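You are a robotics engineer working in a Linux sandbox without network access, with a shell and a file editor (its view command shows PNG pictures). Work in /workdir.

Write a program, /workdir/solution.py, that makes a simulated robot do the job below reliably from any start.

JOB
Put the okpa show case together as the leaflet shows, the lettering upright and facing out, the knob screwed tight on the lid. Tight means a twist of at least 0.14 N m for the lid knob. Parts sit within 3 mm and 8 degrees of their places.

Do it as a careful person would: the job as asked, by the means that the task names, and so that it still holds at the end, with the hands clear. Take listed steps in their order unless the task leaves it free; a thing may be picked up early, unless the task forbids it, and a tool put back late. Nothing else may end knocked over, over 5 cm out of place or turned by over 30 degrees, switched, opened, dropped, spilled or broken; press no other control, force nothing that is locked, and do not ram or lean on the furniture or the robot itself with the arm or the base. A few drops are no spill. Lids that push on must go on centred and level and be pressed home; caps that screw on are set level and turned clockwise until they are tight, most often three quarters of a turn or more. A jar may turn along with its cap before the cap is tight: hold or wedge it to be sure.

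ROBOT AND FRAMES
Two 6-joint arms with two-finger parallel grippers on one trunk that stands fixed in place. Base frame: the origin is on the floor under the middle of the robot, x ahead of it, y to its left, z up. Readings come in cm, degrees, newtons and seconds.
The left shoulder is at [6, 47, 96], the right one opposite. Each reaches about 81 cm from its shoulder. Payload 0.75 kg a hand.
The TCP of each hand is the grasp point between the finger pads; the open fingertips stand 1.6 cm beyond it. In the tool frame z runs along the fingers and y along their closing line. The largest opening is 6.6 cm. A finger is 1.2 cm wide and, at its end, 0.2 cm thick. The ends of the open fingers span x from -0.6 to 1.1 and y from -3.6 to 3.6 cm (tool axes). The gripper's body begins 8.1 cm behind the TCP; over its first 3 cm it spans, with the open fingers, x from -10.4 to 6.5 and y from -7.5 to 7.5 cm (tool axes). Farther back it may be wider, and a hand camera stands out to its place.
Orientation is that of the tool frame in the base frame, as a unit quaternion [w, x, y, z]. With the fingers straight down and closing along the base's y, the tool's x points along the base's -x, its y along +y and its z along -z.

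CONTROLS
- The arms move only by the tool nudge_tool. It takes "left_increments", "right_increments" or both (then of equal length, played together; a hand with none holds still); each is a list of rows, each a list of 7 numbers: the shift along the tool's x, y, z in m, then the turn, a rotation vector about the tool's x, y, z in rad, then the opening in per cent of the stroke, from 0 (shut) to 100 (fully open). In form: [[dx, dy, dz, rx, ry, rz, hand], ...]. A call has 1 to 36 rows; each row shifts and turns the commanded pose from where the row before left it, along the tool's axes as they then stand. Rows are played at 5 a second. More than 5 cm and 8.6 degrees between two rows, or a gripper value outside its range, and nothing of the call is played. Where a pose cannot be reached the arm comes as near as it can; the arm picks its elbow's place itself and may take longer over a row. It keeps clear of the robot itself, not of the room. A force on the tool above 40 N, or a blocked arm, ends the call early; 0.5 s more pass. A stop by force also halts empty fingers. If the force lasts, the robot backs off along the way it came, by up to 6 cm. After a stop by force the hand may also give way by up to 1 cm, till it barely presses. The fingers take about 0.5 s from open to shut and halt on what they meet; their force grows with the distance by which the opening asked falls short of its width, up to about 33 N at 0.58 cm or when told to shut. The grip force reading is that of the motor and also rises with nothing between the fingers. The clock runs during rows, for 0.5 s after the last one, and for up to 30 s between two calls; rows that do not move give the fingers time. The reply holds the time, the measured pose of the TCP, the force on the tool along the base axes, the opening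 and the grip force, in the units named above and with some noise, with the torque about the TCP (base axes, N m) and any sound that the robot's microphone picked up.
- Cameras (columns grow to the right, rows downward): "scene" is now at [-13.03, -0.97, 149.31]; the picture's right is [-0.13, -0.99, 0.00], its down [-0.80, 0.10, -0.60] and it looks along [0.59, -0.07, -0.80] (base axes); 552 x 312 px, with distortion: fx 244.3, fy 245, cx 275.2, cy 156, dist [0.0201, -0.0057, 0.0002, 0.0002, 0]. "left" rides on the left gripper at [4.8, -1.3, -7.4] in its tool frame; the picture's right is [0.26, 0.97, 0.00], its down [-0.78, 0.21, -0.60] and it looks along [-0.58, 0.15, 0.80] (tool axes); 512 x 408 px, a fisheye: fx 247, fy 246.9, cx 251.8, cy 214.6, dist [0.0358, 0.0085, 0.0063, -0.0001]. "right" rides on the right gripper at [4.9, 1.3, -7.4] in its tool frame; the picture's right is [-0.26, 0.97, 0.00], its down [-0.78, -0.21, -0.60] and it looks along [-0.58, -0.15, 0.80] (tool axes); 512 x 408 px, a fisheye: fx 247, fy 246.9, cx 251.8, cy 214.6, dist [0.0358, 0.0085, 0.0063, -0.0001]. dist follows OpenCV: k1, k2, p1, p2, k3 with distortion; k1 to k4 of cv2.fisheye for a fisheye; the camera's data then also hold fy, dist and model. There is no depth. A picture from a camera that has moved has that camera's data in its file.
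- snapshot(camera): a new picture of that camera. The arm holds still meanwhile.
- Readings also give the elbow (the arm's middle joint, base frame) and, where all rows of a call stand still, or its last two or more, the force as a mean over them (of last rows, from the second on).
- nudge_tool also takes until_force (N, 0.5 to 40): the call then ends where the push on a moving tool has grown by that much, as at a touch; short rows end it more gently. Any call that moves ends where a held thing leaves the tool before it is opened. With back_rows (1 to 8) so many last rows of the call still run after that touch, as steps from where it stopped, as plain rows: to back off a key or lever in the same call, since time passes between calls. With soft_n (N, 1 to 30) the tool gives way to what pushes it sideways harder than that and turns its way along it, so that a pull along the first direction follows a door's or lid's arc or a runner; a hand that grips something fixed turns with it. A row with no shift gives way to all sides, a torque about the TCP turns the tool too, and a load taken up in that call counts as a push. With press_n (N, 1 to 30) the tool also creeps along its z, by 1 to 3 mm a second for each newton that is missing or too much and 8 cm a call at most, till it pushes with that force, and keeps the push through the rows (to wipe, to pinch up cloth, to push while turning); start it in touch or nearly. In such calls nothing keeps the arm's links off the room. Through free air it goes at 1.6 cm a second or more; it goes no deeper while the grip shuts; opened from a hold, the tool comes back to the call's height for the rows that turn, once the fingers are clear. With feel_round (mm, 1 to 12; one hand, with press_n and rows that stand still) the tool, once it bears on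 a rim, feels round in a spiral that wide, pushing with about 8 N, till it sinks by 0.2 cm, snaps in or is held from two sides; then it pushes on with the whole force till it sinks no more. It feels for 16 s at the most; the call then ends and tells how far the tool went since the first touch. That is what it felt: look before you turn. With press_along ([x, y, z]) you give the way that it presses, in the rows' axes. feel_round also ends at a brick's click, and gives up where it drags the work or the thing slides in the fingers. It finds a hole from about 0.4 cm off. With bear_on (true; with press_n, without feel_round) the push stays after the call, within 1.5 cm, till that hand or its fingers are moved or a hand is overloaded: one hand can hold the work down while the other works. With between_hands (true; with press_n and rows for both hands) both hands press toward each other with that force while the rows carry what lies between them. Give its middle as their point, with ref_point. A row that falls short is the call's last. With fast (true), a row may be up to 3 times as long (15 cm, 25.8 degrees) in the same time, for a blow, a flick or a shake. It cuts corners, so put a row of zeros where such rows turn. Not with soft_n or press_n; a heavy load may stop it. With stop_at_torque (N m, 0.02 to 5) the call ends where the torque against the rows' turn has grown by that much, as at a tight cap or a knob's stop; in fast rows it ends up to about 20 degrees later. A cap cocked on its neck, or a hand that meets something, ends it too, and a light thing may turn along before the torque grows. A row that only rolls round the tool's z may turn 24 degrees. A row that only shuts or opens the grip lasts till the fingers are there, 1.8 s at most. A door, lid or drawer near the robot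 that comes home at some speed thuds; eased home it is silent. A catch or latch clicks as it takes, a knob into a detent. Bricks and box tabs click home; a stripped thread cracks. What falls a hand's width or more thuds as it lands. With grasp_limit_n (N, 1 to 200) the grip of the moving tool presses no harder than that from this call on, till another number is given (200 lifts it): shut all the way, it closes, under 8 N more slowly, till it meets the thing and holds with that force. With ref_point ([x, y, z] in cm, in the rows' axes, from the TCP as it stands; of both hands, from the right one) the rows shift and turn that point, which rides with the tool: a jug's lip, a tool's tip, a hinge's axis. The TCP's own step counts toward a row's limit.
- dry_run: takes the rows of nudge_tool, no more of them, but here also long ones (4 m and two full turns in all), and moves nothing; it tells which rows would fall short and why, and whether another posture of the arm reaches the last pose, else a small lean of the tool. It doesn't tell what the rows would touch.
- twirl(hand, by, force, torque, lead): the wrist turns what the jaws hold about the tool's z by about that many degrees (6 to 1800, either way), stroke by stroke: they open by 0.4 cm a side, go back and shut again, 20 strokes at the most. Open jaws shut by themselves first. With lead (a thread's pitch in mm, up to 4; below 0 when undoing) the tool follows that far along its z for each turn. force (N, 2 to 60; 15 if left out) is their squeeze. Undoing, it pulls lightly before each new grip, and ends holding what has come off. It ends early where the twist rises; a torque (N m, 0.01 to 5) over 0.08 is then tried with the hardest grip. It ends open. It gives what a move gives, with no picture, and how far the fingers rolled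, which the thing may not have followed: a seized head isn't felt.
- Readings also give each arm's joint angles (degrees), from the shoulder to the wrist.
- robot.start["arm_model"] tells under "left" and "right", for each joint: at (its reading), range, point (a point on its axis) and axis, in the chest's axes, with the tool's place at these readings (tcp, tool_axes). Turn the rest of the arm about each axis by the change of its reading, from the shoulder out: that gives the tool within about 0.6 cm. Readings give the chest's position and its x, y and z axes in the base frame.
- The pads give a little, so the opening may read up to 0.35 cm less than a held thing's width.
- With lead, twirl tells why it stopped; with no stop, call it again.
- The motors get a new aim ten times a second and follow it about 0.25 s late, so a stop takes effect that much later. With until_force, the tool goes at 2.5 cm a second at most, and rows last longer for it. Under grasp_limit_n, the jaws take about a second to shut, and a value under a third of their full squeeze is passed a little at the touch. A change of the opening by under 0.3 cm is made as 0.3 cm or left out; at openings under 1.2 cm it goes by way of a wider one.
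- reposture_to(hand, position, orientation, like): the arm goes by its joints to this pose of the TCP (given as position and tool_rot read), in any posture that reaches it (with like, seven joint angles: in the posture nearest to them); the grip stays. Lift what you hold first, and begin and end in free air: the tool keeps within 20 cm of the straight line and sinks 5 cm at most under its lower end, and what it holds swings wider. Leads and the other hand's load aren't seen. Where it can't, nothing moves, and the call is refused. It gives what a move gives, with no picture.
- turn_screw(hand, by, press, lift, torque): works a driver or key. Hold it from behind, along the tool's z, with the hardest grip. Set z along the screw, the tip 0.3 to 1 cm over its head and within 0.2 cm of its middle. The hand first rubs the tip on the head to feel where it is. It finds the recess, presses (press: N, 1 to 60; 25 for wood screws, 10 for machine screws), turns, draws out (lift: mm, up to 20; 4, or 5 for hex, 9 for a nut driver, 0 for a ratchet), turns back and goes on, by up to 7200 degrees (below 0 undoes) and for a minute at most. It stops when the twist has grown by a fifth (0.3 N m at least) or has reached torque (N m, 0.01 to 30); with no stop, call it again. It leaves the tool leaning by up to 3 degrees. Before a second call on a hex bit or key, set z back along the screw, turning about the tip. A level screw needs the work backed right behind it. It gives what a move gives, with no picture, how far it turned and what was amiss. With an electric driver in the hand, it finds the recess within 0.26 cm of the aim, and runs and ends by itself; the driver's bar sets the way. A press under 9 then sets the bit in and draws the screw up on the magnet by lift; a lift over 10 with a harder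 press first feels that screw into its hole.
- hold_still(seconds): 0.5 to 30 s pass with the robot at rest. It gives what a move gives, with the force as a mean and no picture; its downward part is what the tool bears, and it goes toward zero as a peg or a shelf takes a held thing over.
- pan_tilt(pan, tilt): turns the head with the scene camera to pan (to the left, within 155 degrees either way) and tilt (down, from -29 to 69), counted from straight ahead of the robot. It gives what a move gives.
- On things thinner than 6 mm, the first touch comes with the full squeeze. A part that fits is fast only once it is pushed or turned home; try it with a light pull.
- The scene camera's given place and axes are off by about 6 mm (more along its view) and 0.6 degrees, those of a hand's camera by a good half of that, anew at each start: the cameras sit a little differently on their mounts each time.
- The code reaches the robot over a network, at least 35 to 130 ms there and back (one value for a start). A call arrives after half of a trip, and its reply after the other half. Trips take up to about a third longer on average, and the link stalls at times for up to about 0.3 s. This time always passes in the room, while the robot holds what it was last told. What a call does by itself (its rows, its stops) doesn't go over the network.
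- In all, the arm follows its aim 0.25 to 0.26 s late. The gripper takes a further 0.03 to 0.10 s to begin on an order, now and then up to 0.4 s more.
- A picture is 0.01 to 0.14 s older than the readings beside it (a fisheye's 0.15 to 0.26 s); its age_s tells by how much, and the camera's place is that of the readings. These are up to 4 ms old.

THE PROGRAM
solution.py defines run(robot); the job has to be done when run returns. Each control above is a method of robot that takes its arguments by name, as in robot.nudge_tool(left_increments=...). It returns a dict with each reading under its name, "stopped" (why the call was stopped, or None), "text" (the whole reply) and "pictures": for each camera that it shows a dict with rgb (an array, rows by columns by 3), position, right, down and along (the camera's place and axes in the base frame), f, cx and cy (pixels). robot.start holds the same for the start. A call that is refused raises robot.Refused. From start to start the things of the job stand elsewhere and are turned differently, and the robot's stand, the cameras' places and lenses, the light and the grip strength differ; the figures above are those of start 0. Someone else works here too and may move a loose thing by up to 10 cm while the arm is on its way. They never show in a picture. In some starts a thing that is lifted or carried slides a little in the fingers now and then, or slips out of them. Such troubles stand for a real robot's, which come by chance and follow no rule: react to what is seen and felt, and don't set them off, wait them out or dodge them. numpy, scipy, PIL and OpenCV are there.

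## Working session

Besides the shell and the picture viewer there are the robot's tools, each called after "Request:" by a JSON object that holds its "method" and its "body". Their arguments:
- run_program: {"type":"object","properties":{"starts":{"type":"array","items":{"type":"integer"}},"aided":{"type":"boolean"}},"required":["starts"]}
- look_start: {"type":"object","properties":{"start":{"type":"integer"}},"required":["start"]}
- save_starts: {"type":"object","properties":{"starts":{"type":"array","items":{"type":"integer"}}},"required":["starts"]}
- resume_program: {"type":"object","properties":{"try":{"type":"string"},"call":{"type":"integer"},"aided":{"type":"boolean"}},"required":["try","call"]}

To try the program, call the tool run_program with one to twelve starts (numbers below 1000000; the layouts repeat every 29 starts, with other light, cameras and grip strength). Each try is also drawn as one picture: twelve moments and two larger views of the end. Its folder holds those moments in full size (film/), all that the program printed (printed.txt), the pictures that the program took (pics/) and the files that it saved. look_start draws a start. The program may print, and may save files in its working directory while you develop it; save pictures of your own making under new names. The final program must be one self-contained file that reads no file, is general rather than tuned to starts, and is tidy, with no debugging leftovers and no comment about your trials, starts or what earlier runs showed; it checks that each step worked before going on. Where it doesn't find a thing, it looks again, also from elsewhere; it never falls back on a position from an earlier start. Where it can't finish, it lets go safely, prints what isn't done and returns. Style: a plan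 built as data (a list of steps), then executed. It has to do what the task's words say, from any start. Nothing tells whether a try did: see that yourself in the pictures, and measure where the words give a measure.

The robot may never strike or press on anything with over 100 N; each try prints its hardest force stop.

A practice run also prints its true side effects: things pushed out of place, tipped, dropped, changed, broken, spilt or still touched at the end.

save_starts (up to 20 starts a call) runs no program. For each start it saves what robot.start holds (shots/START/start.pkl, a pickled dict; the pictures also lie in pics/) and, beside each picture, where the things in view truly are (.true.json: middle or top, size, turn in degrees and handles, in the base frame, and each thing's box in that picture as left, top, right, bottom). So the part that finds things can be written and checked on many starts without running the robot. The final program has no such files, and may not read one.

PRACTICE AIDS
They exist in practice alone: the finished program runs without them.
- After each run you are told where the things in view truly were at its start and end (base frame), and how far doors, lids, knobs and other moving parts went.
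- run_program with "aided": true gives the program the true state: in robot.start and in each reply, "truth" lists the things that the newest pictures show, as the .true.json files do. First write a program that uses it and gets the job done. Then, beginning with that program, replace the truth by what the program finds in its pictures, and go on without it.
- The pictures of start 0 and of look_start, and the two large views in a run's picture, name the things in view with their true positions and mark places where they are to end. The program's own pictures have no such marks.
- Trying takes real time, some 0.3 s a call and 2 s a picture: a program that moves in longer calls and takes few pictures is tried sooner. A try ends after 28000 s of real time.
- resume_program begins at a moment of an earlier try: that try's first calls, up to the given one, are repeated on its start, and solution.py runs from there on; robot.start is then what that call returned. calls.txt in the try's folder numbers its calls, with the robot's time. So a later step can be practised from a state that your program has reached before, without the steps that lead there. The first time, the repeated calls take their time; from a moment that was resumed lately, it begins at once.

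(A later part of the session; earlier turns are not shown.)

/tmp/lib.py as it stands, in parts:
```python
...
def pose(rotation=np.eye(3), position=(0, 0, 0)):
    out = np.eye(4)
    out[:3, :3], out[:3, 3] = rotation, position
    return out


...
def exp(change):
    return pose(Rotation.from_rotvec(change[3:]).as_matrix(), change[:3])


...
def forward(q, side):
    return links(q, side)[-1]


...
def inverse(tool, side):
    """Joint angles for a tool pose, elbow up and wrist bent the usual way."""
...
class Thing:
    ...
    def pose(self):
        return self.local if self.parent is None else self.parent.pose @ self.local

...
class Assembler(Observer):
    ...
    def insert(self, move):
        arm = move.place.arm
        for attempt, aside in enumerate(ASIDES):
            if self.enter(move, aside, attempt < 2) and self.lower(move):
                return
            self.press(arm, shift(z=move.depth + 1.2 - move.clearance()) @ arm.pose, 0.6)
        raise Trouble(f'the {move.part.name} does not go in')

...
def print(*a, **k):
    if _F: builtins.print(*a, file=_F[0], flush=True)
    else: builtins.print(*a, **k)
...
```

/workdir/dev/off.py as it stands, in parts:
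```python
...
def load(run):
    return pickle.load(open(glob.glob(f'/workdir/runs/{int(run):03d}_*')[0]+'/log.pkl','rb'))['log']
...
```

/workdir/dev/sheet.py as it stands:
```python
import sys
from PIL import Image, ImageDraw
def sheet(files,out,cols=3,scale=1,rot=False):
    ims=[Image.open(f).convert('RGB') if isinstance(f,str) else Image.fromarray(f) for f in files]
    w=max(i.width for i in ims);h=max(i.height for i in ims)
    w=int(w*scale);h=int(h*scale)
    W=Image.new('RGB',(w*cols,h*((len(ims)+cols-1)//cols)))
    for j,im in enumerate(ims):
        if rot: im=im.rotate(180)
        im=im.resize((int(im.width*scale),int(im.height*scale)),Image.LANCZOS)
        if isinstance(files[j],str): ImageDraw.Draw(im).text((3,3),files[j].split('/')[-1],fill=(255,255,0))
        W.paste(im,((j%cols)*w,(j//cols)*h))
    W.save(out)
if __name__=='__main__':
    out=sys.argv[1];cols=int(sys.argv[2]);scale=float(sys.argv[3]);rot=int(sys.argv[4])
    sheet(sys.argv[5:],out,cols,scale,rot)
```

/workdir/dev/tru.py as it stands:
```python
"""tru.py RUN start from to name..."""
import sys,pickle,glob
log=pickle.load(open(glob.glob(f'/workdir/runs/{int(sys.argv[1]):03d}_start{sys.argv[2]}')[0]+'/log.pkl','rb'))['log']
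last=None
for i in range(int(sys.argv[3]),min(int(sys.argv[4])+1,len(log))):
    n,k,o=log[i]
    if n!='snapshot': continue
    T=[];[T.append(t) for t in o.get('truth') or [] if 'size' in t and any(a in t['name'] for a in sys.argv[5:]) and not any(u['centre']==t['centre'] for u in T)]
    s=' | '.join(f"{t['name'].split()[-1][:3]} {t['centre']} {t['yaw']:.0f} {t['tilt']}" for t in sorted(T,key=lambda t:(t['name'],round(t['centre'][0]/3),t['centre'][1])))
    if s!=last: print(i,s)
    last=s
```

Request:
{"method": "run_program", "body": {"starts": [8,21,19,26], "aided": true}}

```text
start 8: the program ran to its end; ended at 1286 s after 646 calls; force stops 0; side effects: none; picture: runs/014_start8/film.png
truly, at the start (base frame, cm): show case plinth middle [49.1, -4.5, 75.3], turned 180.0 degrees; corner post middle [61.0, 36.7, 82.6], turned 88.0 degrees; corner post middle [60.7, 30.7, 82.6], turned -92.0 degrees; corner post middle [60.5, 24.7, 82.6], turned 178.0 degrees; corner post middle [60.2, 18.7, 82.6], turned -2.0 degrees; top frame middle [42.3, 30.1, 75.8], turned -105.0 degrees; lettered pane middle [50.7, -36.3, 81.2], turned -93.0 degrees; short pane middle [54.4, -36.5, 81.2], turned -93.0 degrees; short pane middle [58.1, -36.7, 81.2], turned -93.0 degrees; long plain pane middle [61.8, -36.9, 81.2], turned -93.0 degrees; show case lid middle [39.3, -35.7, 76.8], turned -93.0 degrees; lid knob middle [64.5, 12.6, 75.8], turned -129.0 degrees; pane board middle [47.1, -36.1, 75.5], turned -93.0 degrees; yellow t-shirt middle [65.0, 54.4, 77.5], its own corners (two of the hem, then the upper outer ends) [[64.5, 46.3, 74.2], [62.7, 53.9, 74.1], [74.8, 56.0, 74.1], [57.7, 48.3, 74.3]], the middle of its top edge [70.3, 63.6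, 74.2], 17% lying open
truly, at the end (base frame, cm): show case plinth middle [41.4, -8.4, 75.3], turned -179.0 degrees; corner post middle [30.0, -16.7, 82.3], turned 1.0 degrees; corner post middle [29.7, -0.7, 82.3], turned -88.0 degrees; corner post middle [53.1, -16.2, 82.3], turned 91.0 degrees; top frame middle [41.4, -8.4, 90.2], turned -179.0 degrees; lettered pane middle [41.5, -16.4, 82.9], turned 1.0 degrees; short pane middle [29.8, -8.6, 82.9], turned -89.0 degrees; show case lid middle [41.4, -8.3, 92.3], turned -178.0 degrees; lid knob middle [41.4, -8.3, 94.3], turned -109.0 degrees; pane board middle [47.1, -36.1, 75.5], turned -93.0 degrees; post board middle [48.0, 26.7, 75.3], turned -92.0 degrees
279 slide in short pane 2 - the pane board is not where it was
351 slide in the plain lon - the plain pane has shifted in the fingers
443 slide in the lettered  - the lettered pane has shifted in the fingers
558 set the knob on the st - the knob has shifted in the fingers

start 21: the program ran to its end; ended at 1358 s after 657 calls; force stops 0; side effects: none; picture: runs/014_start21/film.png
truly, at the start (base frame, cm): show case plinth middle [50.2, -1.8, 75.3], turned -164.0 degrees; corner post middle [60.2, 39.0, 82.6], turned 94.0 degrees; corner post middle [60.6, 33.0, 82.6], turned -86.0 degrees; corner post middle [60.9, 27.0, 82.6], turned -176.0 degrees; corner post middle [61.3, 21.0, 82.6], turned 4.0 degrees; top frame middle [42.9, 27.4, 75.8], turned -86.0 degrees; lettered pane middle [51.1, -31.7, 81.2], turned -90.0 degrees; short pane middle [54.8, -31.7, 81.2], turned -90.0 degrees; short pane middle [58.5, -31.7, 81.2], turned -90.0 degrees; long plain pane middle [62.2, -31.7, 81.2], turned -90.0 degrees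; show case lid middle [37.8, -36.1, 76.8], turned 80.0 degrees; lid knob middle [42.9, 26.9, 76.1], turned 94.0 degrees; pane board middle [47.5, -31.7, 75.5], turned -90.0 degrees; post board middle [48.4, 27.7, 75.3], turned -86.0 degrees
truly, at the end (base frame, cm): show case plinth middle [41.2, -5.8, 75.3], turned -177.0 degrees; corner post middle [30.1, -14.4, 82.3], turned 3.0 degrees; corner post middle [52.2, 2.8, 82.3], turned -177.0 degrees; corner post middle [53.1, -13.2, 82.3], turned 93.0 degrees; corner post middle [29.2, 1.5, 82.3], turned -87.0 degrees; top frame middle [41.1, -5.9, 90.2], turned -177.0 degrees; lettered pane middle [41.5, -13.9, 82.9], turned 3.0 degrees; short pane middle [29.6, -6.5, 82.9], turned -87.0 degrees; show case lid middle [41.0, -5.9, 92.3], turned -176.0 degrees; lid knob middle [41.0, -5.9, 94.3], turned -83.0 degrees; pane board middle [47.5, -31.7, 75.5], turned -90.0 degrees; post board middle [48.4, 27.8, 75.3], turned -86.0 degrees
353 slide in the plain lon - the plain pane does not sit right

start 19: the program ran to its end; ended at 1684 s after 924 calls; force stops 0; side effects: none; picture: runs/014_start19/film.png
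truly, at the start (base frame, cm): show case plinth middle [45.2, 0.1, 75.3], turned 170.0 degrees; corner post middle [61.5, 44.7, 82.6], turned 88.0 degrees; corner post middle [61.3, 38.7, 82.6], turned -92.0 degrees; corner post middle [61.1, 32.7, 82.6], turned 178.0 degrees; corner post middle [60.9, 26.7, 82.6], turned -2.0 degrees; top frame middle [43.2, 34.7, 75.8], turned -92.0 degrees; lettered pane middle [51.4, -29.7, 81.2], turned -91.0 degrees; short pane middle [55.1, -29.7, 81.2], turned -91.0 degrees; short pane middle [58.8, -29.8, 81.2], turned -91.0 degrees; long plain pane middle [62.5, -29.8, 81.2], turned -91.0 degrees; show case lid middle [40.4, -26.9, 76.8], turned 82.0 degrees; lid knob middle [55.2, 21.4, 76.1], turned 178.0 degrees; pane board middle [47.8, -29.7, 75.5], turned -91.0 degrees; post board middle [48.7, 34.6, 75.3], turned -92.0 degrees
truly, at the end (base frame, cm): show case plinth middle [42.4, 7.4, 75.3], turned 177.0 degrees; corner post middle [30.5, -0.1, 82.3], turned -3.0 degrees; corner post middle [31.3, 15.9, 82.3], turned -93.0 degrees; top frame middle [42.4, 7.4, 90.2], turned 178.0 degrees; lettered pane middle [42.0, -0.7, 82.9], turned -3.0 degrees; short pane middle [30.9, 8.0, 82.9], turned -93.0 degrees; long plain pane middle [42.8, 15.4, 82.9], turned -3.0 degrees; show case lid middle [42.4, 7.4, 92.3], turned 178.0 degrees; lid knob middle [42.4, 7.4, 94.3], turned 142.0 degrees; post board middle [48.7, 34.6, 75.3], turned -92.0 degrees; pane board middle [47.8, -29.7, 75.5], turned -91.0 degrees
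123 stand post 1 in the pl - the post does not go in
390 slide in short pane 1 - the pane board is not where it was
396 slide in short pane 1 - the pane board is not where it was
402 slide in short pane 1 - the pane board is not where it was
461 slide in short pane 2 - the pane board is not where it was
656 lay the lid in the fra - the lid has shifted in the fingers
658 lay the lid in the fra - no clear way for the right arm
659 lay the lid in the fra - no clear way for the right arm
664 lay the lid in the fra - no clear way for the left arm
672 lay the lid in the fra - the lid has shifted in the fingers
700 lay the lid in the fra - the lid does not sit right
823 set the knob on the st - the knob has shifted in the fingers

start 26: the program ran to its end; ended at 711 s after 375 calls; force stops 0; side effects: none; picture: runs/014_start26/film.png
truly, at the start (base frame, cm): show case plinth middle [50.5, 9.4, 75.3], turned -103.0 degrees; corner post middle [62.3, 50.6, 82.6], turned 89.0 degrees; corner post middle [62.2, 44.6, 82.6], turned -91.0 degrees; corner post middle [62.2, 38.6, 82.6], turned 179.0 degrees; corner post middle [62.1, 32.6, 82.6], turned -1.0 degrees; top frame middle [44.2, 40.3, 75.8], turned -91.0 degrees; lettered pane middle [51.8, -24.8, 81.2], turned -81.0 degrees; short pane middle [55.5, -24.2, 81.2], turned -81.0 degrees; short pane middle [59.1, -23.7, 81.2], turned -81.0 degrees; long plain pane middle [62.8, -23.1, 81.2], turned -81.0 degrees; show case lid middle [40.5, -26.6, 76.8], turned -81.0 degrees; lid knob middle [44.2, 39.8, 76.1], turned 89.0 degrees; pane board middle [48.2, -25.4, 75.5], turned -81.0 degrees; yellow t-shirt middle [65.0, 69.4, 77.5], its own corners (two of the hem, then the upper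 outer ends) [[64.5, 61.3, 74.2], [62.7, 68.9, 74.1], [74.8, 71.0, 74.1], [57.7, 63.3, 74.3]], the middle of its top edge [70.3, 78.6, 74.2], 17% lying open
truly, at the end (base frame, cm): show case plinth middle [37.9, 6.6, 75.3], turned -91.0 degrees; corner post middle [30.2, 18.2, 82.3], turned -92.0 degrees; corner post middle [46.2, 17.8, 82.3], turned 179.0 degrees; corner post middle [45.5, -5.2, 82.3], turned 88.0 degrees; corner post middle [29.6, -4.7, 82.3], turned -1.0 degrees; top frame middle [44.2, 40.3, 75.8], turned -91.0 degrees; lettered pane middle [51.7, -24.8, 81.2], turned -81.0 degrees; short pane middle [38.3, 18.0, 82.9], turned -1.0 degrees; short pane middle [59.1, -23.7, 81.2], turned -81.0 degrees; long plain pane middle [62.7, -23.1, 81.2], turned -81.0 degrees; show case lid middle [40.5, -26.6, 76.8], turned -81.0 degrees; lid knob middle [44.2, 39.8, 76.1], turned 89.0 degrees; post board middle [49.7, 40.3, 75.3], turned -91.0 degrees; pane board middle [48.2, -25.4, 75.5], turned -81.0 degrees
294 slide in short pane 2 - the pane board is not where it was
300 slide in short pane 2 - the pane board is not where it was
306 slide in short pane 2 - the pane board is not where it was
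313 slide in short pane 2 - the pane board is not where it was
319 slide in short pane 2 - the pane board is not where it was
325 slide in short pane 2 - the pane board is not where it was
332 slide in short pane 2 - the pane board is not where it was
347 slide in short pane 2 - no clear way for the right arm
348 slide in short pane 2 - no clear way for the right arm
```

```bash
cd /workdir; cat > dev/tb.sh <<'EOF'
#!/bin/bash
# tb.sh RUN START CALL [before] [after]: lines of dev.txt round a trouble
f=$(ls -d runs/$(printf %03d $1)_start$2)/dev.txt
grep -B${4:-14} -A${5:-0} "^TROUBLE $3 " $f | cut -c1-165
EOF
chmod +x dev/tb.sh; dev/tb.sh 14 26 294 8 30; echo; dev/tb.sh 14 8 279 5 8; grep -h "^twirl\|^screwed" runs/014_start8/dev.txt | cut -c1-200; python3 dev/lv.py runs/014_start26 2 1 -o 294 300 332 293 2>&1 | tail -1
```

```text
  down 2.5 [-0.1  -0.04  2.48  0.09  0.21 -0.35] [ 0.4 -0.3  1.7]
  down -0.7 [ 0.27 -0.3  -0.03 -0.32 -0.66 -0.45] [-6.   1.3 13.8]
  left True [ 0.   -0.   -0.04  0.05  1.09 -0.58] [0.12 0.12 0.1  1.15 0.55 1.39]
DONE 288 slide in short pane 1 cpu 160
  truth [{'name': 'short pane', 'centre': [38.3, 18.0, 82.9], 'yaw': -1.0, 'tilt': 0, 'foot_top_z': [76.6, 89.2]}] [38.09 18.58 76.54  0.01 -0.02 -0.73]
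short pane    cost 1.7 seat [-11.5   0. ] | r tilt 10 at [ 0.   0.  10.4] c1.3 c0.0 d0
   see 294 r pane board 0.44 16 False
slide in short pane 2: the pane board is not where it was
TROUBLE 294 ['fit', 'carry_out', 'fetch', 'grab', 'approach', 'miss']
  locate pane board [ 49.  -24.7   0.    0.    0.   11.5] 1.10
short pane    cost 1.7 seat [-11.5   0. ] | r tilt 10 at [ 1.5  0.  10.4] c1.2 c0.0 d0
   see 300 r pane board 0.27 10 False
slide in short pane 2: the pane board is not where it was
TROUBLE 300 ['fit', 'carry_out', 'fetch', 'grab', 'approach', 'miss']
  locate pane board [ 48.8 -24.7   0.    0.    0.   11.5] 1.09
short pane    cost 1.7 seat [-11.5   0. ] | r tilt 10^ at [ 1.5  0.  10.4] c0.9 c0.0 d0
   see 306 r pane board 0.31 8 False
slide in short pane 2: the pane board is not where it was
TROUBLE 306 ['fit', 'carry_out', 'fetch', 'grab', 'approach', 'miss']
  locate pane board [ 49.  -24.7   0.    0.    0.   11.5] 1.09
short pane    cost 1.7 seat [-11.5   0. ] | r tilt 0 at [1.5 0.  9.6] c1.5 c0.1 d0
   see 313 r pane board 0.21 8 False
slide in short pane 2: the pane board is not where it was
TROUBLE 313 ['fit', 'carry_out', 'fetch', 'grab', 'approach', 'miss']
  locate pane board [ 48.8 -24.7   0.    0.    0.   11.5] 1.10
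short pane    cost 1.7 seat [-11.5   0. ] | r tilt 0 at [1.5 0.  9.6] c1.5 c0.1 d0
   see 319 r pane board 0.39 9 False
slide in short pane 2: the pane board is not where it was
TROUBLE 319 ['fit', 'carry_out', 'fetch', 'grab', 'approach', 'miss']
  locate pane board [ 48.8 -24.7   0.    0.    0.   11.5] 1.09
short pane    cost 1.7 seat [-11.5   0. ] | r tilt 0 at [-1.5  0.   9.6] c1.5 c0.1 d0
   see 325 r pane board 0.30 12 False
slide in short pane 2: the pane board is not where it was
TROUBLE 325 ['fit', 'carry_out', 'fetch', 'grab', 'approach', 'miss']
  locate pane board [ 49.  -24.7   0.    0.    0.   11.5] 1.09
short pane    cost 1.7 seat [-11.5   0. ] | r tilt 0 at [-1.5  0.   9.6] c1.5 c0.1 d0
   see 332 r pane board 0.36 9 False
slide in short pane 2: the pane board is not where it was
TROUBLE 332 ['fit', 'carry_out', 'fetch', 'grab', 'approach', 'miss']

DONE 273 slide in short pane 1 cpu 101
  truth [{'name': 'short pane', 'centre': [52.8, -8.2, 82.9], 'yaw': -89.0, 'tilt': 0, 'foot_top_z': [76.6, 89.2]}] [ 52.49  -8.26  76.52   0.01  -0.02 -88.83]
short pane    cost 0.5 seat [-11.5   0. ] | r tilt 0 at [0.  0.  9.6] c0.5 c0.0 d0
   see 279 r pane board 0.27 9 False
slide in short pane 2: the pane board is not where it was
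TROUBLE 279 ['fit', 'carry_out', 'fetch', 'grab', 'approach', 'miss']
  locate pane board [ 46.  -36.2   0.    0.    0.   -3.5] 1.12
short pane    cost 0.5 seat [-11.5   0. ] | r tilt 0 at [0.  0.  9.6] c0.5 c0.0 d0
   see 287 r pane board 0.38 10 False
  at grasp [-0.04  0.04  0.02 -0.15  0.35  0.09] [0.2  0.15 0.11 0.53 0.13 0.47]
   see 291 r pane board 0.33 8 False
  in hand moved [-0.01  0.    0.    0.   -0.01 -0.  ] [0.21 0.03 0.19 0.7  1.66 0.58] 0.23
   wide 294 r plinth same 0.82 [-0.04  0.23  0.09  0.26 -0.07  0.4 ]
  in hand moved [ 0.13  0.01  0.13 -0.13 -0.44 -0.23] [0.05 0.03 0.09 0.51 0.23 0.4 ] 0.23
twirl None 450.0 8 [{'name': 'lid knob', 'centre': [41.2, -8.3, 94.6], 'yaw': 168.0, 'tilt': 0, 'foot_top_z': [93.4, 95.8]}]
screwed [-0.1   0.05  3.01 -0.   -0.   -0.47] [40.78 -8.4  74.01 -0.03 -0.02  0.88]
twirl None 295.0 5 [{'name': 'lid knob', 'centre': [40.9, -8.2, 94.6], 'yaw': -127.0, 'tilt': 0, 'foot_top_z': [93.4, 95.8]}]
screwed [-0.16  0.16  2.98 -0.01 -0.02 -0.19] [40.7  -8.46 74.01 -0.03 -0.02  0.97]
twirl None 450.0 4 [{'name': 'lid knob', 'centre': [41.3, -8.3, 94.4], 'yaw': 146.0, 'tilt': 0, 'foot_top_z': [93.2, 95.6]}]
screwed [ 0.06 -0.07  2.77 -0.   -0.06  1.31] [40.58 -8.58 73.99 -0.03 -0.02  0.83]
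twirl the arm has no room for the strokes 255.0 5 [{'name': 'lid knob', 'centre': [41.2, -8.4, 94.3], 'yaw': -104.0, 'tilt': 0, 'foot_top_z': [93.1, 95.5]}]
screwed [-0.11 -0.04  2.81  0.02 -0.06  2.2 ] [40.61 -8.63 73.99 -0.02 -0.02  0.25]
twirl the twist at the wrist rose to the torque asked for 13.0 2 [{'name': 'lid knob', 'centre': [41.3, -8.3, 94.3], 'yaw': -110.0, 'tilt': 0, 'foot_top_z': [93.1, 95.5]}]
screwed [ 0.03  0.08  2.65  0.04 -0.09  0.92] [40.69 -8.53 73.98 -0.02 -0.02  0.32]
twirl the twist at the wrist rose to the torque asked for 15.0 2 [{'name': 'lid knob', 'centre': [41.4, -8.3, 94.3], 'yaw': -109.0, 'tilt': 0, 'foot_top_z': [93.1, 95.5]}]
screwed [ 0.08  0.09  2.6   0.05 -0.11  1.14] [40.85 -8.52 73.97 -0.02 -0.02  1.19]
KeyError: 'camera'
```

```bash
cd /workdir && python3 dev/lv.py runs/014_start26 3 0.9 -o 294 300 332; for s in 8 21 19 26; do stat -c '%y %n' runs/014_start$s/state13.pkl runs/014_start$s/log.pkl | cut -c12-19,36-; grep DONE runs/014_start$s/dev.txt | tail -1; done; grep -A14 "^TROUBLE 332" runs/014_start26/dev.txt | cut -c1-150 | tail -13
```

```text
23:50:57 runs/014_start8/state13.pkl
00:40:00 runs/014_start8/log.pkl
DONE 645 screw the knob tight cpu 216
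23:51:05 runs/014_start21/state13.pkl
00:42:38 runs/014_start21/log.pkl
DONE 656 screw the knob tight cpu 237
23:51:01 runs/014_start19/state13.pkl
00:54:47 runs/014_start19/log.pkl
DONE 923 screw the knob tight cpu 358
23:50:58 runs/014_start26/state13.pkl
00:20:55 runs/014_start26/log.pkl
DONE 288 slide in short pane 1 cpu 160
short pane    cost 1.7 seat [-11.5   0. ] | r tilt 10 at [ 3.   0.  10.4] c0.7 c0.3 d0
   see 339 r top frame 0.68 19 False
   see 341 r pane board 0.20 7 False
  at grasp [ 0.03 -0.04 -0.01 -0.01 -0.02 -0.07] [0.24 0.16 0.12 0.53 0.11 0.52]
   see 347 r pane board 0.29 10 False
  in hand moved [-0.04  0.    0.02 -0.   -0.01 -0.  ] [0.23 0.03 0.19 0.7  1.66 0.58] 0.2
slide in short pane 2: no clear way for the right arm
TROUBLE 347 ['fit', 'carry_out', 'bring', 'travel', 'drive', 'route']
short pane    cost 0.3 seat [-11.5   0. ] | r tilt 10 at [ 3.   0.  10.5] c0.0 c0.3 d0
slide in short pane 2: no clear way for the right arm
TROUBLE 348 ['fit', 'carry_out', 'bring', 'travel', 'drive', 'route']
short pane    cost 0.8 seat [11.  0.] | r tilt 10 at [ 3.   0.  10.5] c0.0 c0.8 d0
   see 352 r pane board 0.26 9 False
```

View /workdir/pics/a.png

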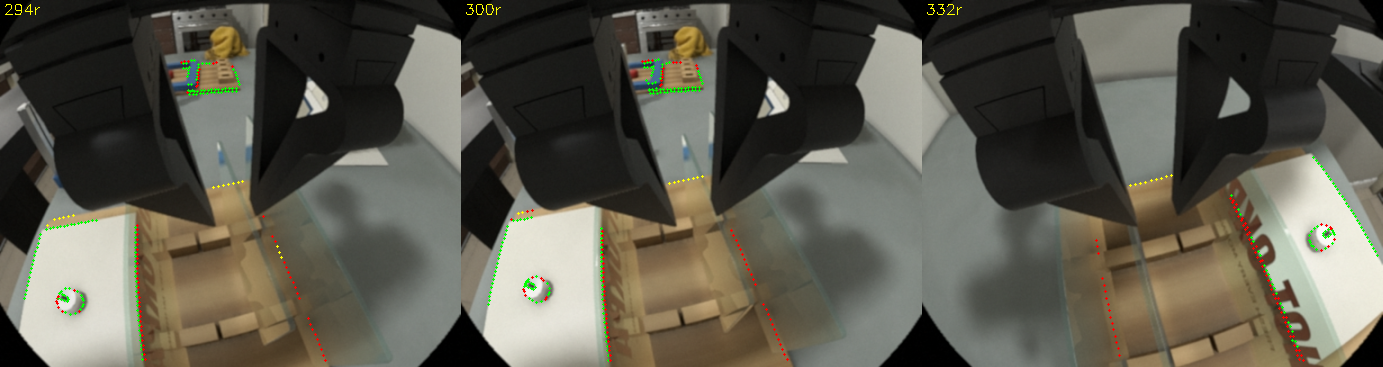

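```bash
cd /workdir && python3 dev/lv.py runs/014_start26 2 1.3 -o 300:130,180,450,408 332:100,180,420,408
```

```text
(no output)
```

View /workdir/pics/a.png

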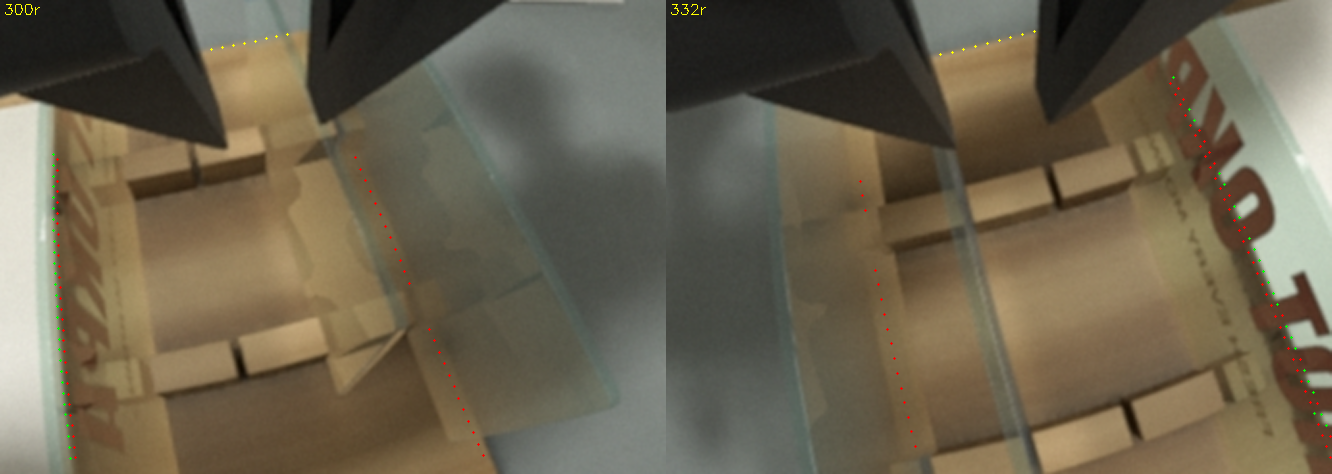

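```bash
cd /workdir && dev/tb.sh 14 19 656 9 0;  dev/tb.sh 14 19 672 8 0; dev/tb.sh 14 19 700 17 3; python3 dev/tru.py 14 19 640 720 "case lid" | cut -c1-100; echo; dev/tb.sh 14 19 823 12 0;python3 dev/tru.py 14 19 805 840 "knob" | cut -c1-100
```

```text
lid           cost 0.7 seat [0. 0.] | r tilt 30 at [-0.1 -0.2  3.3] c0.0 c0.2 d0
   see 642 r top frame 0.90 19 False
  at grasp [ 0.14 -0.04 -0.13  0.15  0.18 -0.23] [0.12 0.08 0.09 0.19 0.16 0.36]
  in hand moved [ 0.    0.01 -0.    0.12 -0.1  -0.1 ] [0.02 0.02 0.04 0.09 0.1  0.23] 2.48
   wide 652 l lid JUMP 0.61 [-0.18  0.53 -4.76  0.43  4.14  2.1 ]
  in hand moved [-1.71  0.25 -3.9   3.74 -1.52 -0.09] [0.24 0.04 0.27 0.59 0.54 0.38] 2.48
   wide 654 r lid JUMP 0.68 [-0.7  -0.55 -2.08 -2.83  4.79  1.27]
  in hand moved [-1.25  0.13 -1.71  3.99 -3.37 -0.1 ] [0.05 0.04 0.09 0.48 0.29 0.49] 2.48
lay the lid in the frame: the lid has shifted in the fingers
TROUBLE 656 ['fit', 'carry_out', 'insert', 'enter', 'as_planned']
   wide 668 l lid JUMP 0.70 [ 0.52  1.17 -5.38  5.46  0.15  2.39]
  in hand moved [-2.8   0.25 -3.68  3.49  5.11 -0.08] [0.36 0.09 0.42 1.15 0.69 1.08] 2.48
   see 670 r top frame 0.00 0 False
   see 670 r post board 0.00 0 False
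   see 670 r lid 0.20 25 False
   see 671 l lid 0.39 63 False
  in hand moved [-0.11  0.   -0.15  0.16  0.53 -0.02] [0.34 0.08 0.4  2.29 1.17 1.1 ] 2.48
lay the lid in the frame: the lid has shifted in the fingers
TROUBLE 672 ['fit', 'carry_out', 'insert', 'enter', 'as_planned']
   see 690 r top frame 0.50 16 False
   see 690 r post board 0.21 6 False
   see 690 r lid 0.19 18 False
   line [-0.17  0.01  0.76 -0.09  0.31 -0.17]
   see 692 r plinth 0.21 76 False
   see 692 r top frame 0.51 19 False
   see 692 r post board 0.38 11 False
   see 692 r lid 0.17 17 False
   line [ 0.1  -0.04  0.8   0.14 -0.07  0.12]
  felt [ 0.19 -0.47 -0.36 -0.45 -0.32  0.27] -0.75 [-0.3 -0.3 -1.6]
   see 694 l lid 0.43 74 False
  in hand moved [-0. -0.  0. -0.  0.  0.] [0.52 0.13 0.53 4.59 2.79 1.37] 2.48
  dip [ 0.19 -0.47 -0.36 -0.45 -0.32  0.27] 0.52 -0.75 [-0.3 -0.3 -1.6]
  down -0.7 [-0.01 -0.16 -0.7  -0.01 -0.05 -0.09] [ 3.1  0.4 -2.1]
   wide 699 l lid same 0.71 [-1.93  0.17  0.11  0.18 -0.44 -4.56]
  left True [-1.58  0.09 -0.15  0.28 -0.   -5.18] [0.13 0.12 0.09 0.24 0.25 0.25]
lay the lid in the frame: the lid does not sit right
TROUBLE 700 ['fit', 'set_back', 'carry_out', 'confirm']
lid           cost 0.7 seat [0. 0.] | r tilt 30 at [0.1 0.2 3.3] c0.0 c0.2 d0
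  at grasp [-0.13 -0.   -0.11 -0.32  0.02  0.03] [0.13 0.08 0.09 0.19 0.16 0.39]
  in hand moved [-0.07 -0.    0.01 -0.11  0.04  0.01] [0.02 0.01 0.04 0.07 0.11 0.22] 2.48
640 lid [40.4, -26.9, 76.8] 82 0
648 lid [40.1, -26.9, 80.5] 82 0
651 lid [42.2, 6.8, 95.8] -3 2
654 lid [41.9, 7.3, 98.1] -4 4
655 lid [41.8, 7.4, 98.1] -4 4
663 lid [41.9, 7.3, 104.3] -7 10
667 lid [42.0, 7.4, 103.9] -7 9
668 lid [42.1, 7.4, 103.9] -7 9
670 lid [41.0, 6.1, 104.8] -9 9
677 lid [42.9, -27.1, 94.0] 79 14
680 lid [42.9, -27.1, 94.1] 79 14
683 lid [39.7, -28.0, 89.6] 77 10
686 lid [39.7, -28.0, 89.1] 77 10
688 lid [39.9, -28.4, 92.6] 78 5
690 lid [40.0, -28.9, 94.8] 78 5
692 lid [40.2, -28.8, 94.8] 78 5
694 lid [40.4, -28.8, 93.6] 79 6
699 lid [40.0, -28.8, 76.8] 76 0
715 lid [39.8, -28.9, 80.9] 76 0
718 lid [42.1, 7.3, 96.1] 178 0

   line [ 0.12 -0.12  1.12  0.36  1.3  -0.74]
   wide 806 l top frame same 0.97 [ 0.01  0.18  0.01 -0.05  0.07  0.06]
   line [ 0.29  0.07  1.41  0.2   0.45 -0.28]
   line [ 0.07 -0.02  0.99 -0.31  0.18 -0.21]
  felt [-0.35 -0.27  0.52 -1.06  1.08 -0.14] -0.18 [-0.4 -3.1  9.2]
  in hand moved [-0.    0.02  0.03  1.83 -0.55  0.26] [0.02 0.01 0.04 1.07 0.85 0.47] 3.29
   line [-0.19 -0.02  1.31 -0.12  0.39  0.15]
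   line [-0.26 -0.04  1.22 -0.21  0.49  0.1 ]
  felt [-0.48 -0.31  0.52 -1.09  1.12 -0.11] -0.18 [ 1.4 -2.9  7.7]
   wide 822 r lid same 0.83 [ 0.07 -0.28 -0.05  0.06  0.02 -0.03]
  in hand moved [-0.01  0.01  0.03  1.15 -0.79  0.21] [0.02 0.01 0.04 1.03 0.86 0.45] 3.29
set the knob on the stud: the knob has shifted in the fingers
TROUBLE 823 ['fit', 'carry_out', 'insert', 'enter', 'as_planned']
806 kno [42.3, 7.7, 96.3] -75 4
808 kno [42.5, 7.4, 95.9] -75 5
812 kno [42.4, 7.1, 96.5] -75 4
813 kno [42.5, 7.1, 96.5] -75 4
815 kno [42.5, 7.1, 96.2] -74 6
817 kno [42.6, 7.1, 96.1] -74 6
821 kno [42.4, 7.2, 96.5] -74 7
828 kno [42.5, 7.7, 99.1] 142 8
831 kno [42.2, 7.5, 96.3] 142 4
834 kno [42.3, 7.4, 95.9] 142 4
836 kno [42.5, 7.2, 95.9] 142 4
838 kno [42.4, 7.2, 95.6] 141 4
840 kno [42.4, 7.2, 95.8] 142 7
```

```bash
cd /workdir && dev/tb.sh 14 8 351 9 1;  python3 dev/tru.py 14 8 325 360 "plain" | cut -c1-100; dev/tb.sh 14 8 443 7 1;  python3 dev/tru.py 14 8 425 446 "lettered" | cut -c1-100; dev/tb.sh 14 8 558 6 1; python3 dev/tru.py 14 8 545 560 "knob" | cut -c1-100; dev/tb.sh 14 21 353 12 1; python3 dev/tru.py 14 21 335 360 "plain" | cut -c1-100
```

```text
   line [-0.03  0.28 14.1   0.15  0.01  0.04]
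   line [ 0.02  0.05 13.79  0.17 -0.1  -0.03]
  felt [-0.26 -0.32 12.67 -0.14  0.5   0.07] -0.74 [2.8 4.2 2.4]
  felt [ 0.06 -0.43 11.27  0.15  0.17  0.42] -2.19 [1.9 5.2 2.9]
   wide 346 l plain pane JUMP 0.72 [-1.55  0.13  0.33  0.06 10.81 -0.19]
  in hand moved [  0.13  -0.    -0.08   0.08 -10.9    0.09] [0.27 0.04 0.26 0.61 0.71 0.57] 0.23
  dip [-1.66 -0.42 11.63  0.16 11.05  0.43] 1.86 0.22 [1.9 5.2 2.9]
  in hand moved [ 0.21 -0.   -0.02  0.05 -0.08 -0.02] [0.06 0.04 0.08 0.36 0.25 0.4 ] 0.23
slide in the plain long pane: the plain pane has shifted in the fingers
TROUBLE 351 ['fit', 'carry_out', 'insert', 'enter', 'as_planned']
plain pane    cost 7.0 seat [0. 8.] | r tilt 8^ at [ 1.4 -0.   9.8] c0.0 => l tilt 50 at [-4.5  0.  11.3] c1.3 drop 3 via [ 30.  -9. -60.]
327 pan [61.7, -36.9, 86.1] -93 0
331 pan [41.1, -0.5, 99.8] -179 1
334 pan [41.1, -0.1, 97.2] -178 1
337 pan [41.1, -0.2, 97.1] -178 1
339 pan [41.1, -0.6, 96.8] -178 0
341 pan [41.2, -0.6, 97.0] -178 0
343 pan [41.2, -0.4, 96.7] -178 0
346 pan [41.5, 0.1, 94.4] -178 11
349 pan [41.0, -0.5, 97.3] -179 0
355 pan [30.7, -8.6, 100.3] -59 0
357 pan [30.7, -8.7, 100.3] -59 0
359 pan [30.7, -8.7, 100.4] -59 0
  felt [ 0.33  0.4  13.01  0.71 -0.7   0.24] -0.36 [0.1 0.7 2.7]
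  felt [ 0.26  0.47 11.84  0.83 -0.82  0.39] -1.50 [-0.5  0.5  3.4]
  in hand moved [-0.14  0.    0.08 -0.15  7.53 -0.12] [0.1  0.04 0.11 0.45 0.38 0.46] 0.23
  dip [ 1.34  0.36 12.02  0.69 -8.33  0.08] 1.45 0.10 [-0.5  0.5  3.4]
   wide 442 l plinth same 0.82 [-0.05 -0.08  0.01 -0.11  0.08 -0.26]
  in hand moved [ 0.05  0.01 -0.01  0.01  0.48  0.01] [0.05 0.04 0.06 0.33 0.23 0.36] 0.23
slide in the lettered pane, lettering outward: the lettered pane has shifted in the fingers
TROUBLE 443 ['fit', 'carry_out', 'insert', 'enter', 'as_planned']
lettered pane cost 0.0 seat [ 0. -8.] | r tilt 8^ at [0.1 0.  9.3] c0.0 c0.0 d0
427 pan [41.5, -16.6, 99.9] 1 0
428 pan [41.5, -16.6, 100.0] 1 0
430 pan [41.6, -16.5, 97.3] 2 0
431 pan [41.5, -16.5, 97.3] 2 0
433 pan [41.5, -16.4, 97.1] 2 1
435 pan [41.5, -16.4, 96.9] 2 0
438 pan [41.9, -16.1, 94.9] 2 9
441 pan [41.5, -16.2, 97.2] 2 1
   see 550 l knob 0.21 15 False
  in hand moved [ 0.09 -0.    0.07 -0.06  0.05 -0.11] [ 0.13  0.03  0.18 10.45  1.66  3.31] 3.51
   wide 553 l knob JUMP 0.73 [ -0.69   0.52   0.8   -3.13  21.92 -15.44]
  in hand moved [ -0.12  -0.09   0.94 -23.83  -9.94  -2.85] [0.03 0.03 0.06 1.38 0.81 1.04] 3.51
  in hand moved [ 0.04 -0.01 -0.16 -1.32 -1.18  0.04] [0.02 0.01 0.04 0.87 0.44 0.75] 3.47
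set the knob on the stud: the knob has shifted in the fingers
TROUBLE 558 ['fit', 'carry_out', 'insert', 'enter', 'as_planned']
knob          cost 0.1 seat [0. 0.] | l tilt 47 at [-0.1 -0.2  1.5] c0.0 c0.1 d0
546 kno [64.5, 12.6, 75.8] -129 24
550 kno [64.5, 12.7, 79.2] -129 23
553 kno [41.4, -7.9, 100.5] -124 22
554 kno [41.4, -7.9, 100.5] -125 22
556 kno [41.5, -8.5, 96.7] -111 1
557 kno [41.4, -8.5, 96.7] -111 1
  felt [ 0.09  0.06 12.5   0.05 -0.11  0.3 ] -0.98 [3.2 5.9 0.1]
  felt [ 0.14  0.13 11.82  0.05 -0.1   0.32] -1.66 [ 0.8  6.6 -0.1]
   see 343 l post board 0.71 15 False
  in hand moved [ 0.04 -0.    0.04  0.02  0.02 -0.14] [0.12 0.04 0.13 0.64 0.38 0.54] 0.23
  dip [ 0.2   0.16 11.82 -0.   -0.15  0.11] 0.20 -1.65 [ 0.8  6.6 -0.1]
  down 10 [-0.    0.05 10.38 -0.33  0.12 -0.19] [-0.7  0.2  0.3]
  down 7.5 [ 0.04  0.02  7.9  -0.55 -0.05 -0.05] [0.6 0.4 0.4]
  down 5 [ 0.   -0.    5.32 -0.39 -0.03 -0.28] [-0.1  0.9  0.7]
  down 2.5 [ 0.   -0.05  2.89 -0.35  0.   -0.12] [ 0.3 -0.7  1. ]
  down -0.7 [-0.05 -0.17 -0.08 -0.57  0.06  0.  ] [-1.7 -0.9  4.8]
  left True [-0.01  0.11  0.44  0.2   1.12 -2.52] [0.12 0.11 0.15 0.93 0.95 0.95]
slide in the plain long pane: the plain pane does not sit right
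TROUBLE 353 ['fit', 'carry_out', 'confirm']
plain pane    cost 0.7 seat [0. 8.] | l tilt 20^ at [1.5 0.  9.6] c0.0 c0.1 d0
335 pan [40.4, 2.2, 96.6] -176 1
338 pan [40.5, 2.1, 97.1] -176 1
340 pan [40.5, 2.1, 96.9] -176 1
343 pan [40.5, 2.0, 94.8] -176 1
352 pan [40.7, 2.2, 82.9] -177 0
```

```bash
cd /workdir && awk '/^post /{p=1} p&&/post  |line|felt|dip|TROUBLE|down|at grasp/{print} /^DONE.*post 1/{exit}' runs/014_start19/dev.txt | cut -c1-120 | head -48;  python3 dev/tru.py 14 19 40 135 "corner post" | awk '{print $1, $0}' | grep -o "^[0-9]* \|pos \[[345][0-9.]*, -\?[0-9.]*, [0-9.]*\] [-0-9]* [0-9]*" | paste -sd' ' | cut -c1-900
```

```text
post          cost 3.4 seat [11.5 -8. ] | l tilt 50 at [ 0.8 -0.  12.9] c0.5 c0.2 d0
  at grasp [ 0.1  -0.16  0.04  0.46 -0.02 -0.27] [0.17 0.14 0.22 0.3  0.22 0.41]
   line [ 0.02 -0.    2.59 -0.05  0.11  0.01]
   line [ 0.12  0.06  2.28  0.33 -0.09  0.24]
  felt [-0.2  -0.29  2.01 -0.35  0.59  0.41] 0.02 [-0.2  0.9  3.4]
   line [ 0.    0.18  2.46  0.35 -0.09 -0.19]
   line [-0.11  0.04  2.76 -0.01  0.22  0.01]
  felt [-0.24 -0.03  2.04 -0.46  0.63  0.2 ] 0.06 [ 5.  -3.3 -0.5]
   line [ 0.16  0.35  2.46  0.26 -0.24 -0.07]
   line [-0.04 -0.05  2.68 -0.42  0.23 -0.06]
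   line [ 0.1   0.22  2.2   0.13 -0.06  0.28]
  felt [-0.3   0.07  2.02  0.02  0.84  0.84] 0.03 [ 2.8 -0.6  6.5]
   line [-0.   -0.47  2.96 -0.44  0.05  0.06]
   line [ 0.15 -0.12  2.35  0.37 -0.19  0.22]
   line [ 0.18  0.07  1.82  0.52 -0.23  0.34]
   line [ 0.18  0.07  1.85  0.39 -0.27  0.38]
   line [-0.23 -0.5   3.05 -0.9   0.43 -0.3 ]
  felt [-0.47 -0.9   2.02 -1.59  0.82  0.12] 0.05 [ 1.3 -0.2  3. ]
   line [ 0.28  0.13  2.61  0.38 -0.07  0.25]
   line [ 0.14 -0.05  2.66 -0.17  0.28 -0.05]
  felt [ 0.01 -0.45  2.03 -0.85  0.46  0.09] 0.05 [-1.   0.2  1. ]
   line [-0.12 -0.16  2.81 -0.14 -0.26  0.32]
   line [ 0.02 -0.11  2.37  0.04 -0.21  0.21]
   line [ 0.03  0.07  1.86  0.34 -0.16  0.04]
   line [-0.1   0.2   2.05  0.3  -0.13 -0.35]
   line [-0.25  0.04  2.17  0.08  0.22 -0.1 ]
  felt [-0.51 -0.06  2.03 -0.35  0.87  0.07] 0.05 [ 6.8 -4.1  1.5]
   line [ 0.05  0.    2.67 -0.06 -0.1   0.07]
   line [ 0.11  0.1   2.34  0.27 -0.16  0.06]
  felt [-0.25 -0.39  2.03 -0.48  0.74  0.18] 0.05 [0.2 0.7 3.7]
TROUBLE 123 ['fit', 'carry_out', 'insert']
post          cost 0.2 seat [11.5 -8. ] | l tilt 51 at [ 0.8  0.  13.1] c0.0 c0.2 d0
   line [ 0.06  0.08  3.03  0.13 -0.08  0.34]
   line [ 0.01 -0.08  2.64 -0.   -0.08  0.17]
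  felt [-0.21 -0.46  2.07 -0.68  0.86  0.47] 0.09 [ 1.4 -0.6  4.3]
   line [-0.02 -0.03  2.57 -0.13  0.09 -0.07]
   line [-0.03 -0.07  2.63 -0.24  0.07 -0.09]
  felt [-0.41 -0.42  2.59 -1.14  0.97  0.02] 0.62 [ 0.7 -1.1  0.8]
   line [-0.03  0.14  2.83  0.01 -0.09 -0.25]
   line [ 0.21  0.5   2.24  0.39 -0.31 -0.09]
   line [ 0.16  0.36  2.43  0.28 -0.43  0.28]
   line [ 0.08  0.    2.63 -0.31  0.07  0.18]
   line [ 0.01 -0.08  2.35 -0.16  0.14  0.41]
  felt [-0.07 -0.2   1.55 -0.06  0.36  0.55] -0.45 [-2.   2.4  1.8]
  felt [-0.23 -0.26  0.29 -0.13  0.48  0.41] -1.70 [-1.3  1.2  2.5]
  dip [-0.16 -0.08  0.33 -0.01 -0.84  0.22] 0.17 -1.66 [-1.3  1.2  2.5]
  down -0.7 [-0.4  -0.17  0.13  0.13  0.87  0.35] [0.5 1.4 6.6]
41  44  pos [53.0, -1.1, 88.2] 86 2 45  pos [53.0, -1.2, 88.2] 86 2 47  pos [53.4, -1.3, 85.4] 87 1 48  pos [53.4, -1.3, 85.3] 87 1 50  pos [53.4, -1.2, 84.8] 87 0 52  pos [53.4, -1.2, 84.6] 87 1 56  pos [53.4, -1.3, 84.7] 87 1 59  pos [53.3, -1.3, 84.8] 87 1 61  pos [53.4, -1.4, 85.1] 87 0 65  pos [53.4, -1.4, 86.1] 87 1 68  pos [53.1, -1.1, 84.8] 87 1 70  pos [53.4, -1.3, 85.0] 87 0 72  pos [53.2, -1.2, 84.5] 87 1 76  pos [53.5, -1.4, 85.4] 87 1 79  pos [53.8, -1.3, 85.3] 87 1 81  pos [53.6, -1.2, 84.7] 87 1 83  pos [53.4, -1.2, 84.2] 87 1 87  pos [53.8, -1.5, 85.4] 87 1 91  pos [53.5, -1.3, 85.0] 87 0 94  pos [53.3, -1.0, 85.0] 87 1 96  pos [53.4, -1.1, 85.0] 87 0 100  pos [53.4, -1.5, 85.9] 87 1 103  pos [53.6, -1.4, 85.1] 87 0 105  pos [53.5, -1.3, 84.7] 87 0 107  pos [53.4, -1.3, 84.2] 87 0 109  pos [53.2, -1.4, 84.4] 87 0 111  pos [53.3, -1.5, 84.5] 87 0 115  pos [53.4, -1.3, 85.7
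```

```bash
cd /workdir && export OMP_NUM_THREADS=1 && cat > dev/j1.py <<'EOF'
"""per small call: commanded joint path and read joints"""
import sys;sys.path.insert(0,'/workdir/dev')
from off import *
def tool(o,a):
    w,*v=o[a+'_tool_rot'];return pose(Rotation.from_quat([*v,w]).as_matrix(),o[a+'_position'])
def series(d,a):
    log=pickle.load(open(d+'/log.pkl','rb'))['log'];side=1 if a=='left' else -1
    J=lambda o:np.delete(np.array(o[a+'_joint angles'],float),2)
    aim=forward(J(log[0][2])+[0,-1.1,-.5,0,0,0],side);out=[];seg=0;last=log[0][2]
    for i,(n,k,o) in enumerate(log):
        if n=='nudge_tool' and a+'_increments' in k:
            Q=[inverse(aim,side)]
            for r in k[a+'_increments']: aim=aim@exp(np.r_[np.array(r[:3])*100,r[3:6]]);Q.append(inverse(aim,side))
            out.append(dict(i=i,seg=seg,Q=np.array(Q),q0=inverse(tool(last,a),side),q1=inverse(tool(o,a),side),f=np.array(o[a+'_contact_force']),op=o[a+'_opening'],J=J(o)))
            if o['stopped'] or 'out of reach' in o['text']: seg+=1;aim=forward(J(o)+[0,-1.1,-.5,0,0,0],side)
        if n=='twirl' and k['hand']==a: seg+=1;aim=forward(J(o)+[0,-1.1,-.5,0,0,0],side)
        if n!='snapshot' and a+'_position' in o: last=o
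    return out
if __name__=='__main__':
    S=series(sys.argv[1],sys.argv[2])
    for s in S:
        if int(sys.argv[3])<=s['i']<=int(sys.argv[4]): print(s['i'],len(s['Q'])-1,'dcmd',s['Q'][-1]-s['Q'][0],'dq',s['q1']-s['q0'],'lag',s['Q'][-1]-s['q1'])
EOF
python3 dev/j1.py runs/014_start19 left 43 96 | sed 's/  */ /g'
```

```text
46 9 dcmd [-0.89 -1.43 7.66 3.78 -5.71 -6.64] dq [-0.34 -0.22 6.76 3.71 -5.99 -6.3 ] lag [-0.32 -2.06 0.13 0.76 -0.38 -0.4 ]
49 3 dcmd [-0.13 1.45 0.41 0.73 -0.2 -0.76] dq [-0.17 0.13 0.92 1. -0.55 -1.15] lag [-0.28 -0.73 -0.38 0.49 -0.03 -0.01]
51 2 dcmd [ 0.29 0.24 -0.83 -0.14 0.03 0.27] dq [-0.03 0.29 -0.12 -0.13 -0.06 0.38] lag [ 0.04 -0.78 -1.09 0.47 0.06 -0.12]
53 5 dcmd [ 0. 0.6 1.12 0.71 -1.23 -1.4 ] dq [ 0.01 0.27 0.38 0.92 -1.11 -1.41] lag [ 0.03 -0.44 -0.34 0.25 -0.07 -0.11]
54 4 dcmd [ 0.01 -2.28 -1.8 -0.48 1.14 1.58] dq [ 0.04 0.01 -2.8 -0.98 1.4 1.96] lag [ 0. -2.74 0.66 0.75 -0.34 -0.49]
55 3 dcmd [ 0.21 0.09 0.62 -0.48 0.65 0.04] dq [-0. -0.02 1.72 -0.06 0.2 -0.28] lag [ 0.21 -2.62 -0.45 0.34 0.11 -0.16]
58 2 dcmd [ 0.09 -0.34 0.15 0.02 -0.1 -0.3 ] dq [ 0.02 -0.04 -0.05 0.04 0.31 -0.19] lag [ 0.28 -2.92 -0.25 0.31 -0.3 -0.27]
60 2 dcmd [-0.09 -0.19 0.33 0.26 -0.38 -0.24] dq [ 0.02 -0.42 0.42 0.19 -0.45 -0.25] lag [ 0.17 -2.69 -0.34 0.38 -0.22 -0.26]
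62 7 dcmd [-0. 0.68 1.87 1.06 -1.82 -2.08] dq [ 0.05 -0.21 2.02 1.12 -1.74 -1.93] lag [ 0.12 -1.8 -0.49 0.32 -0.3 -0.41]
63 3 dcmd [ 0.04 -1.65 -1.54 -0.67 1.29 1.85] dq [ 0.05 -1.2 -0.32 -0.63 0.7 1.03] lag [ 0.11 -2.25 -1.7 0.28 0.29 0.4 ]
64 3 dcmd [-0.3 1.68 -0.63 -0.66 0.77 0.72] dq [-0.07 0.73 -2.28 -0.88 1.62 1.3 ] lag [-0.12 -1.31 -0.05 0.5 -0.55 -0.18]
67 5 dcmd [ 0.18 0.42 1.23 -0.15 -0.37 -0.23] dq [ 0.02 0.22 1.71 0.04 -0.56 -0.42] lag [ 0.04 -1.1 -0.53 0.32 -0.36 0. ]
69 2 dcmd [ 0.04 0.32 -0.95 0.29 -0.1 -0.21] dq [-0.05 0.2 -0.58 0.3 -0.31 -0.44] lag [ 0.13 -0.98 -0.89 0.3 -0.15 0.23]
71 3 dcmd [ 0.23 0.19 0.86 -0.04 -0.04 0.15] dq [ 0.04 -0.13 1.04 0.1 -0.43 0.05] lag [ 0.32 -0.67 -1.07 0.16 0.24 0.33]
73 5 dcmd [ 0. 0.58 0.99 0.64 -1.13 -1.27] dq [ 0.02 0.03 0.77 1.22 -1.26 -0.86] lag [ 0.3 -0.12 -0.86 -0.41 0.38 -0.07]
74 3 dcmd [ 0.02 -2.55 -1.47 -0.04 0.66 1.73] dq [ 0.13 -0.46 -0.82 -1.02 0.9 1.47] lag [ 0.19 -2.21 -1.5 0.57 0.14 0.19]
75 2 dcmd [-0.68 2.91 -3.15 -1.33 1.99 1. ] dq [-0.14 1.2 -3.12 -0.95 1.88 0.77] lag [-0.35 -0.5 -1.54 0.19 0.25 0.42]
78 3 dcmd [-0.33 -1.6 2.49 1.82 -1.36 -2.44] dq [-0.42 -0.07 0.88 1.36 -0.85 -1.75] lag [-0.27 -2.03 0.07 0.65 -0.25 -0.27]
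80 3 dcmd [ 0.38 -0.05 0.96 0.22 -0.19 -0.26] dq [-0.02 0.16 0.76 0.24 -0.08 -0.03] lag [ 0.13 -2.23 0.28 0.62 -0.36 -0.5 ]
82 2 dcmd [ 0.22 -0.09 0.29 0.15 -0.15 -0.33] dq [ 0.07 -0.2 1.42 0.52 -0.77 -0.89] lag [ 0.28 -2.12 -0.86 0.24 0.26 0.07]
84 3 dcmd [ 0.02 0.92 -1.26 -0.12 0.28 0.17] dq [ 0.05 -0.22 0.35 -0.02 -0.23 -0.17] lag [ 0.26 -0.99 -2.47 0.15 0.78 0.41]
86 3 dcmd [-0.2 0.71 -1.48 -0.05 0.23 0.04] dq [-0.02 0.22 -2.35 -0.24 0.98 0.07] lag [ 0.08 -0.5 -1.6 0.34 0.03 0.38]
88 8 dcmd [-0. 0.97 1.91 1.22 -2.01 -2.39] dq [ 0.06 0.68 0.91 0.96 -1.91 -1.72] lag [ 0.02 -0.21 -0.6 0.6 -0.07 -0.3 ]
89 4 dcmd [ 0.06 -2.28 -2.45 -1.06 1.37 2.07] dq [ 0.04 0.07 -2.23 -1.09 1.54 1.9 ] lag [ 0.05 -2.56 -0.81 0.63 -0.23 -0.12]
90 4 dcmd [-0.47 -0.96 2.57 -0.07 0.77 0.58] dq [-0.08 -0.73 1.84 0.06 0.58 0.39] lag [-0.35 -2.79 -0.08 0.49 -0.04 0.06]
93 2 dcmd [-0.09 -0.74 1.37 0.09 -0.36 -0.6 ] dq [-0.2 -0.95 1.91 0.24 -0.51 -0.4 ] lag [-0.25 -2.57 -0.62 0.35 0.11 -0.13]
95 2 dcmd [ 0.43 1.58 -0.92 0.05 -0.11 -0.29] dq [-0.02 0.08 -0.07 0.38 -0.18 -0.79] lag [ 0.2 -1.07 -1.47 0.02 0.18 0.37]
```

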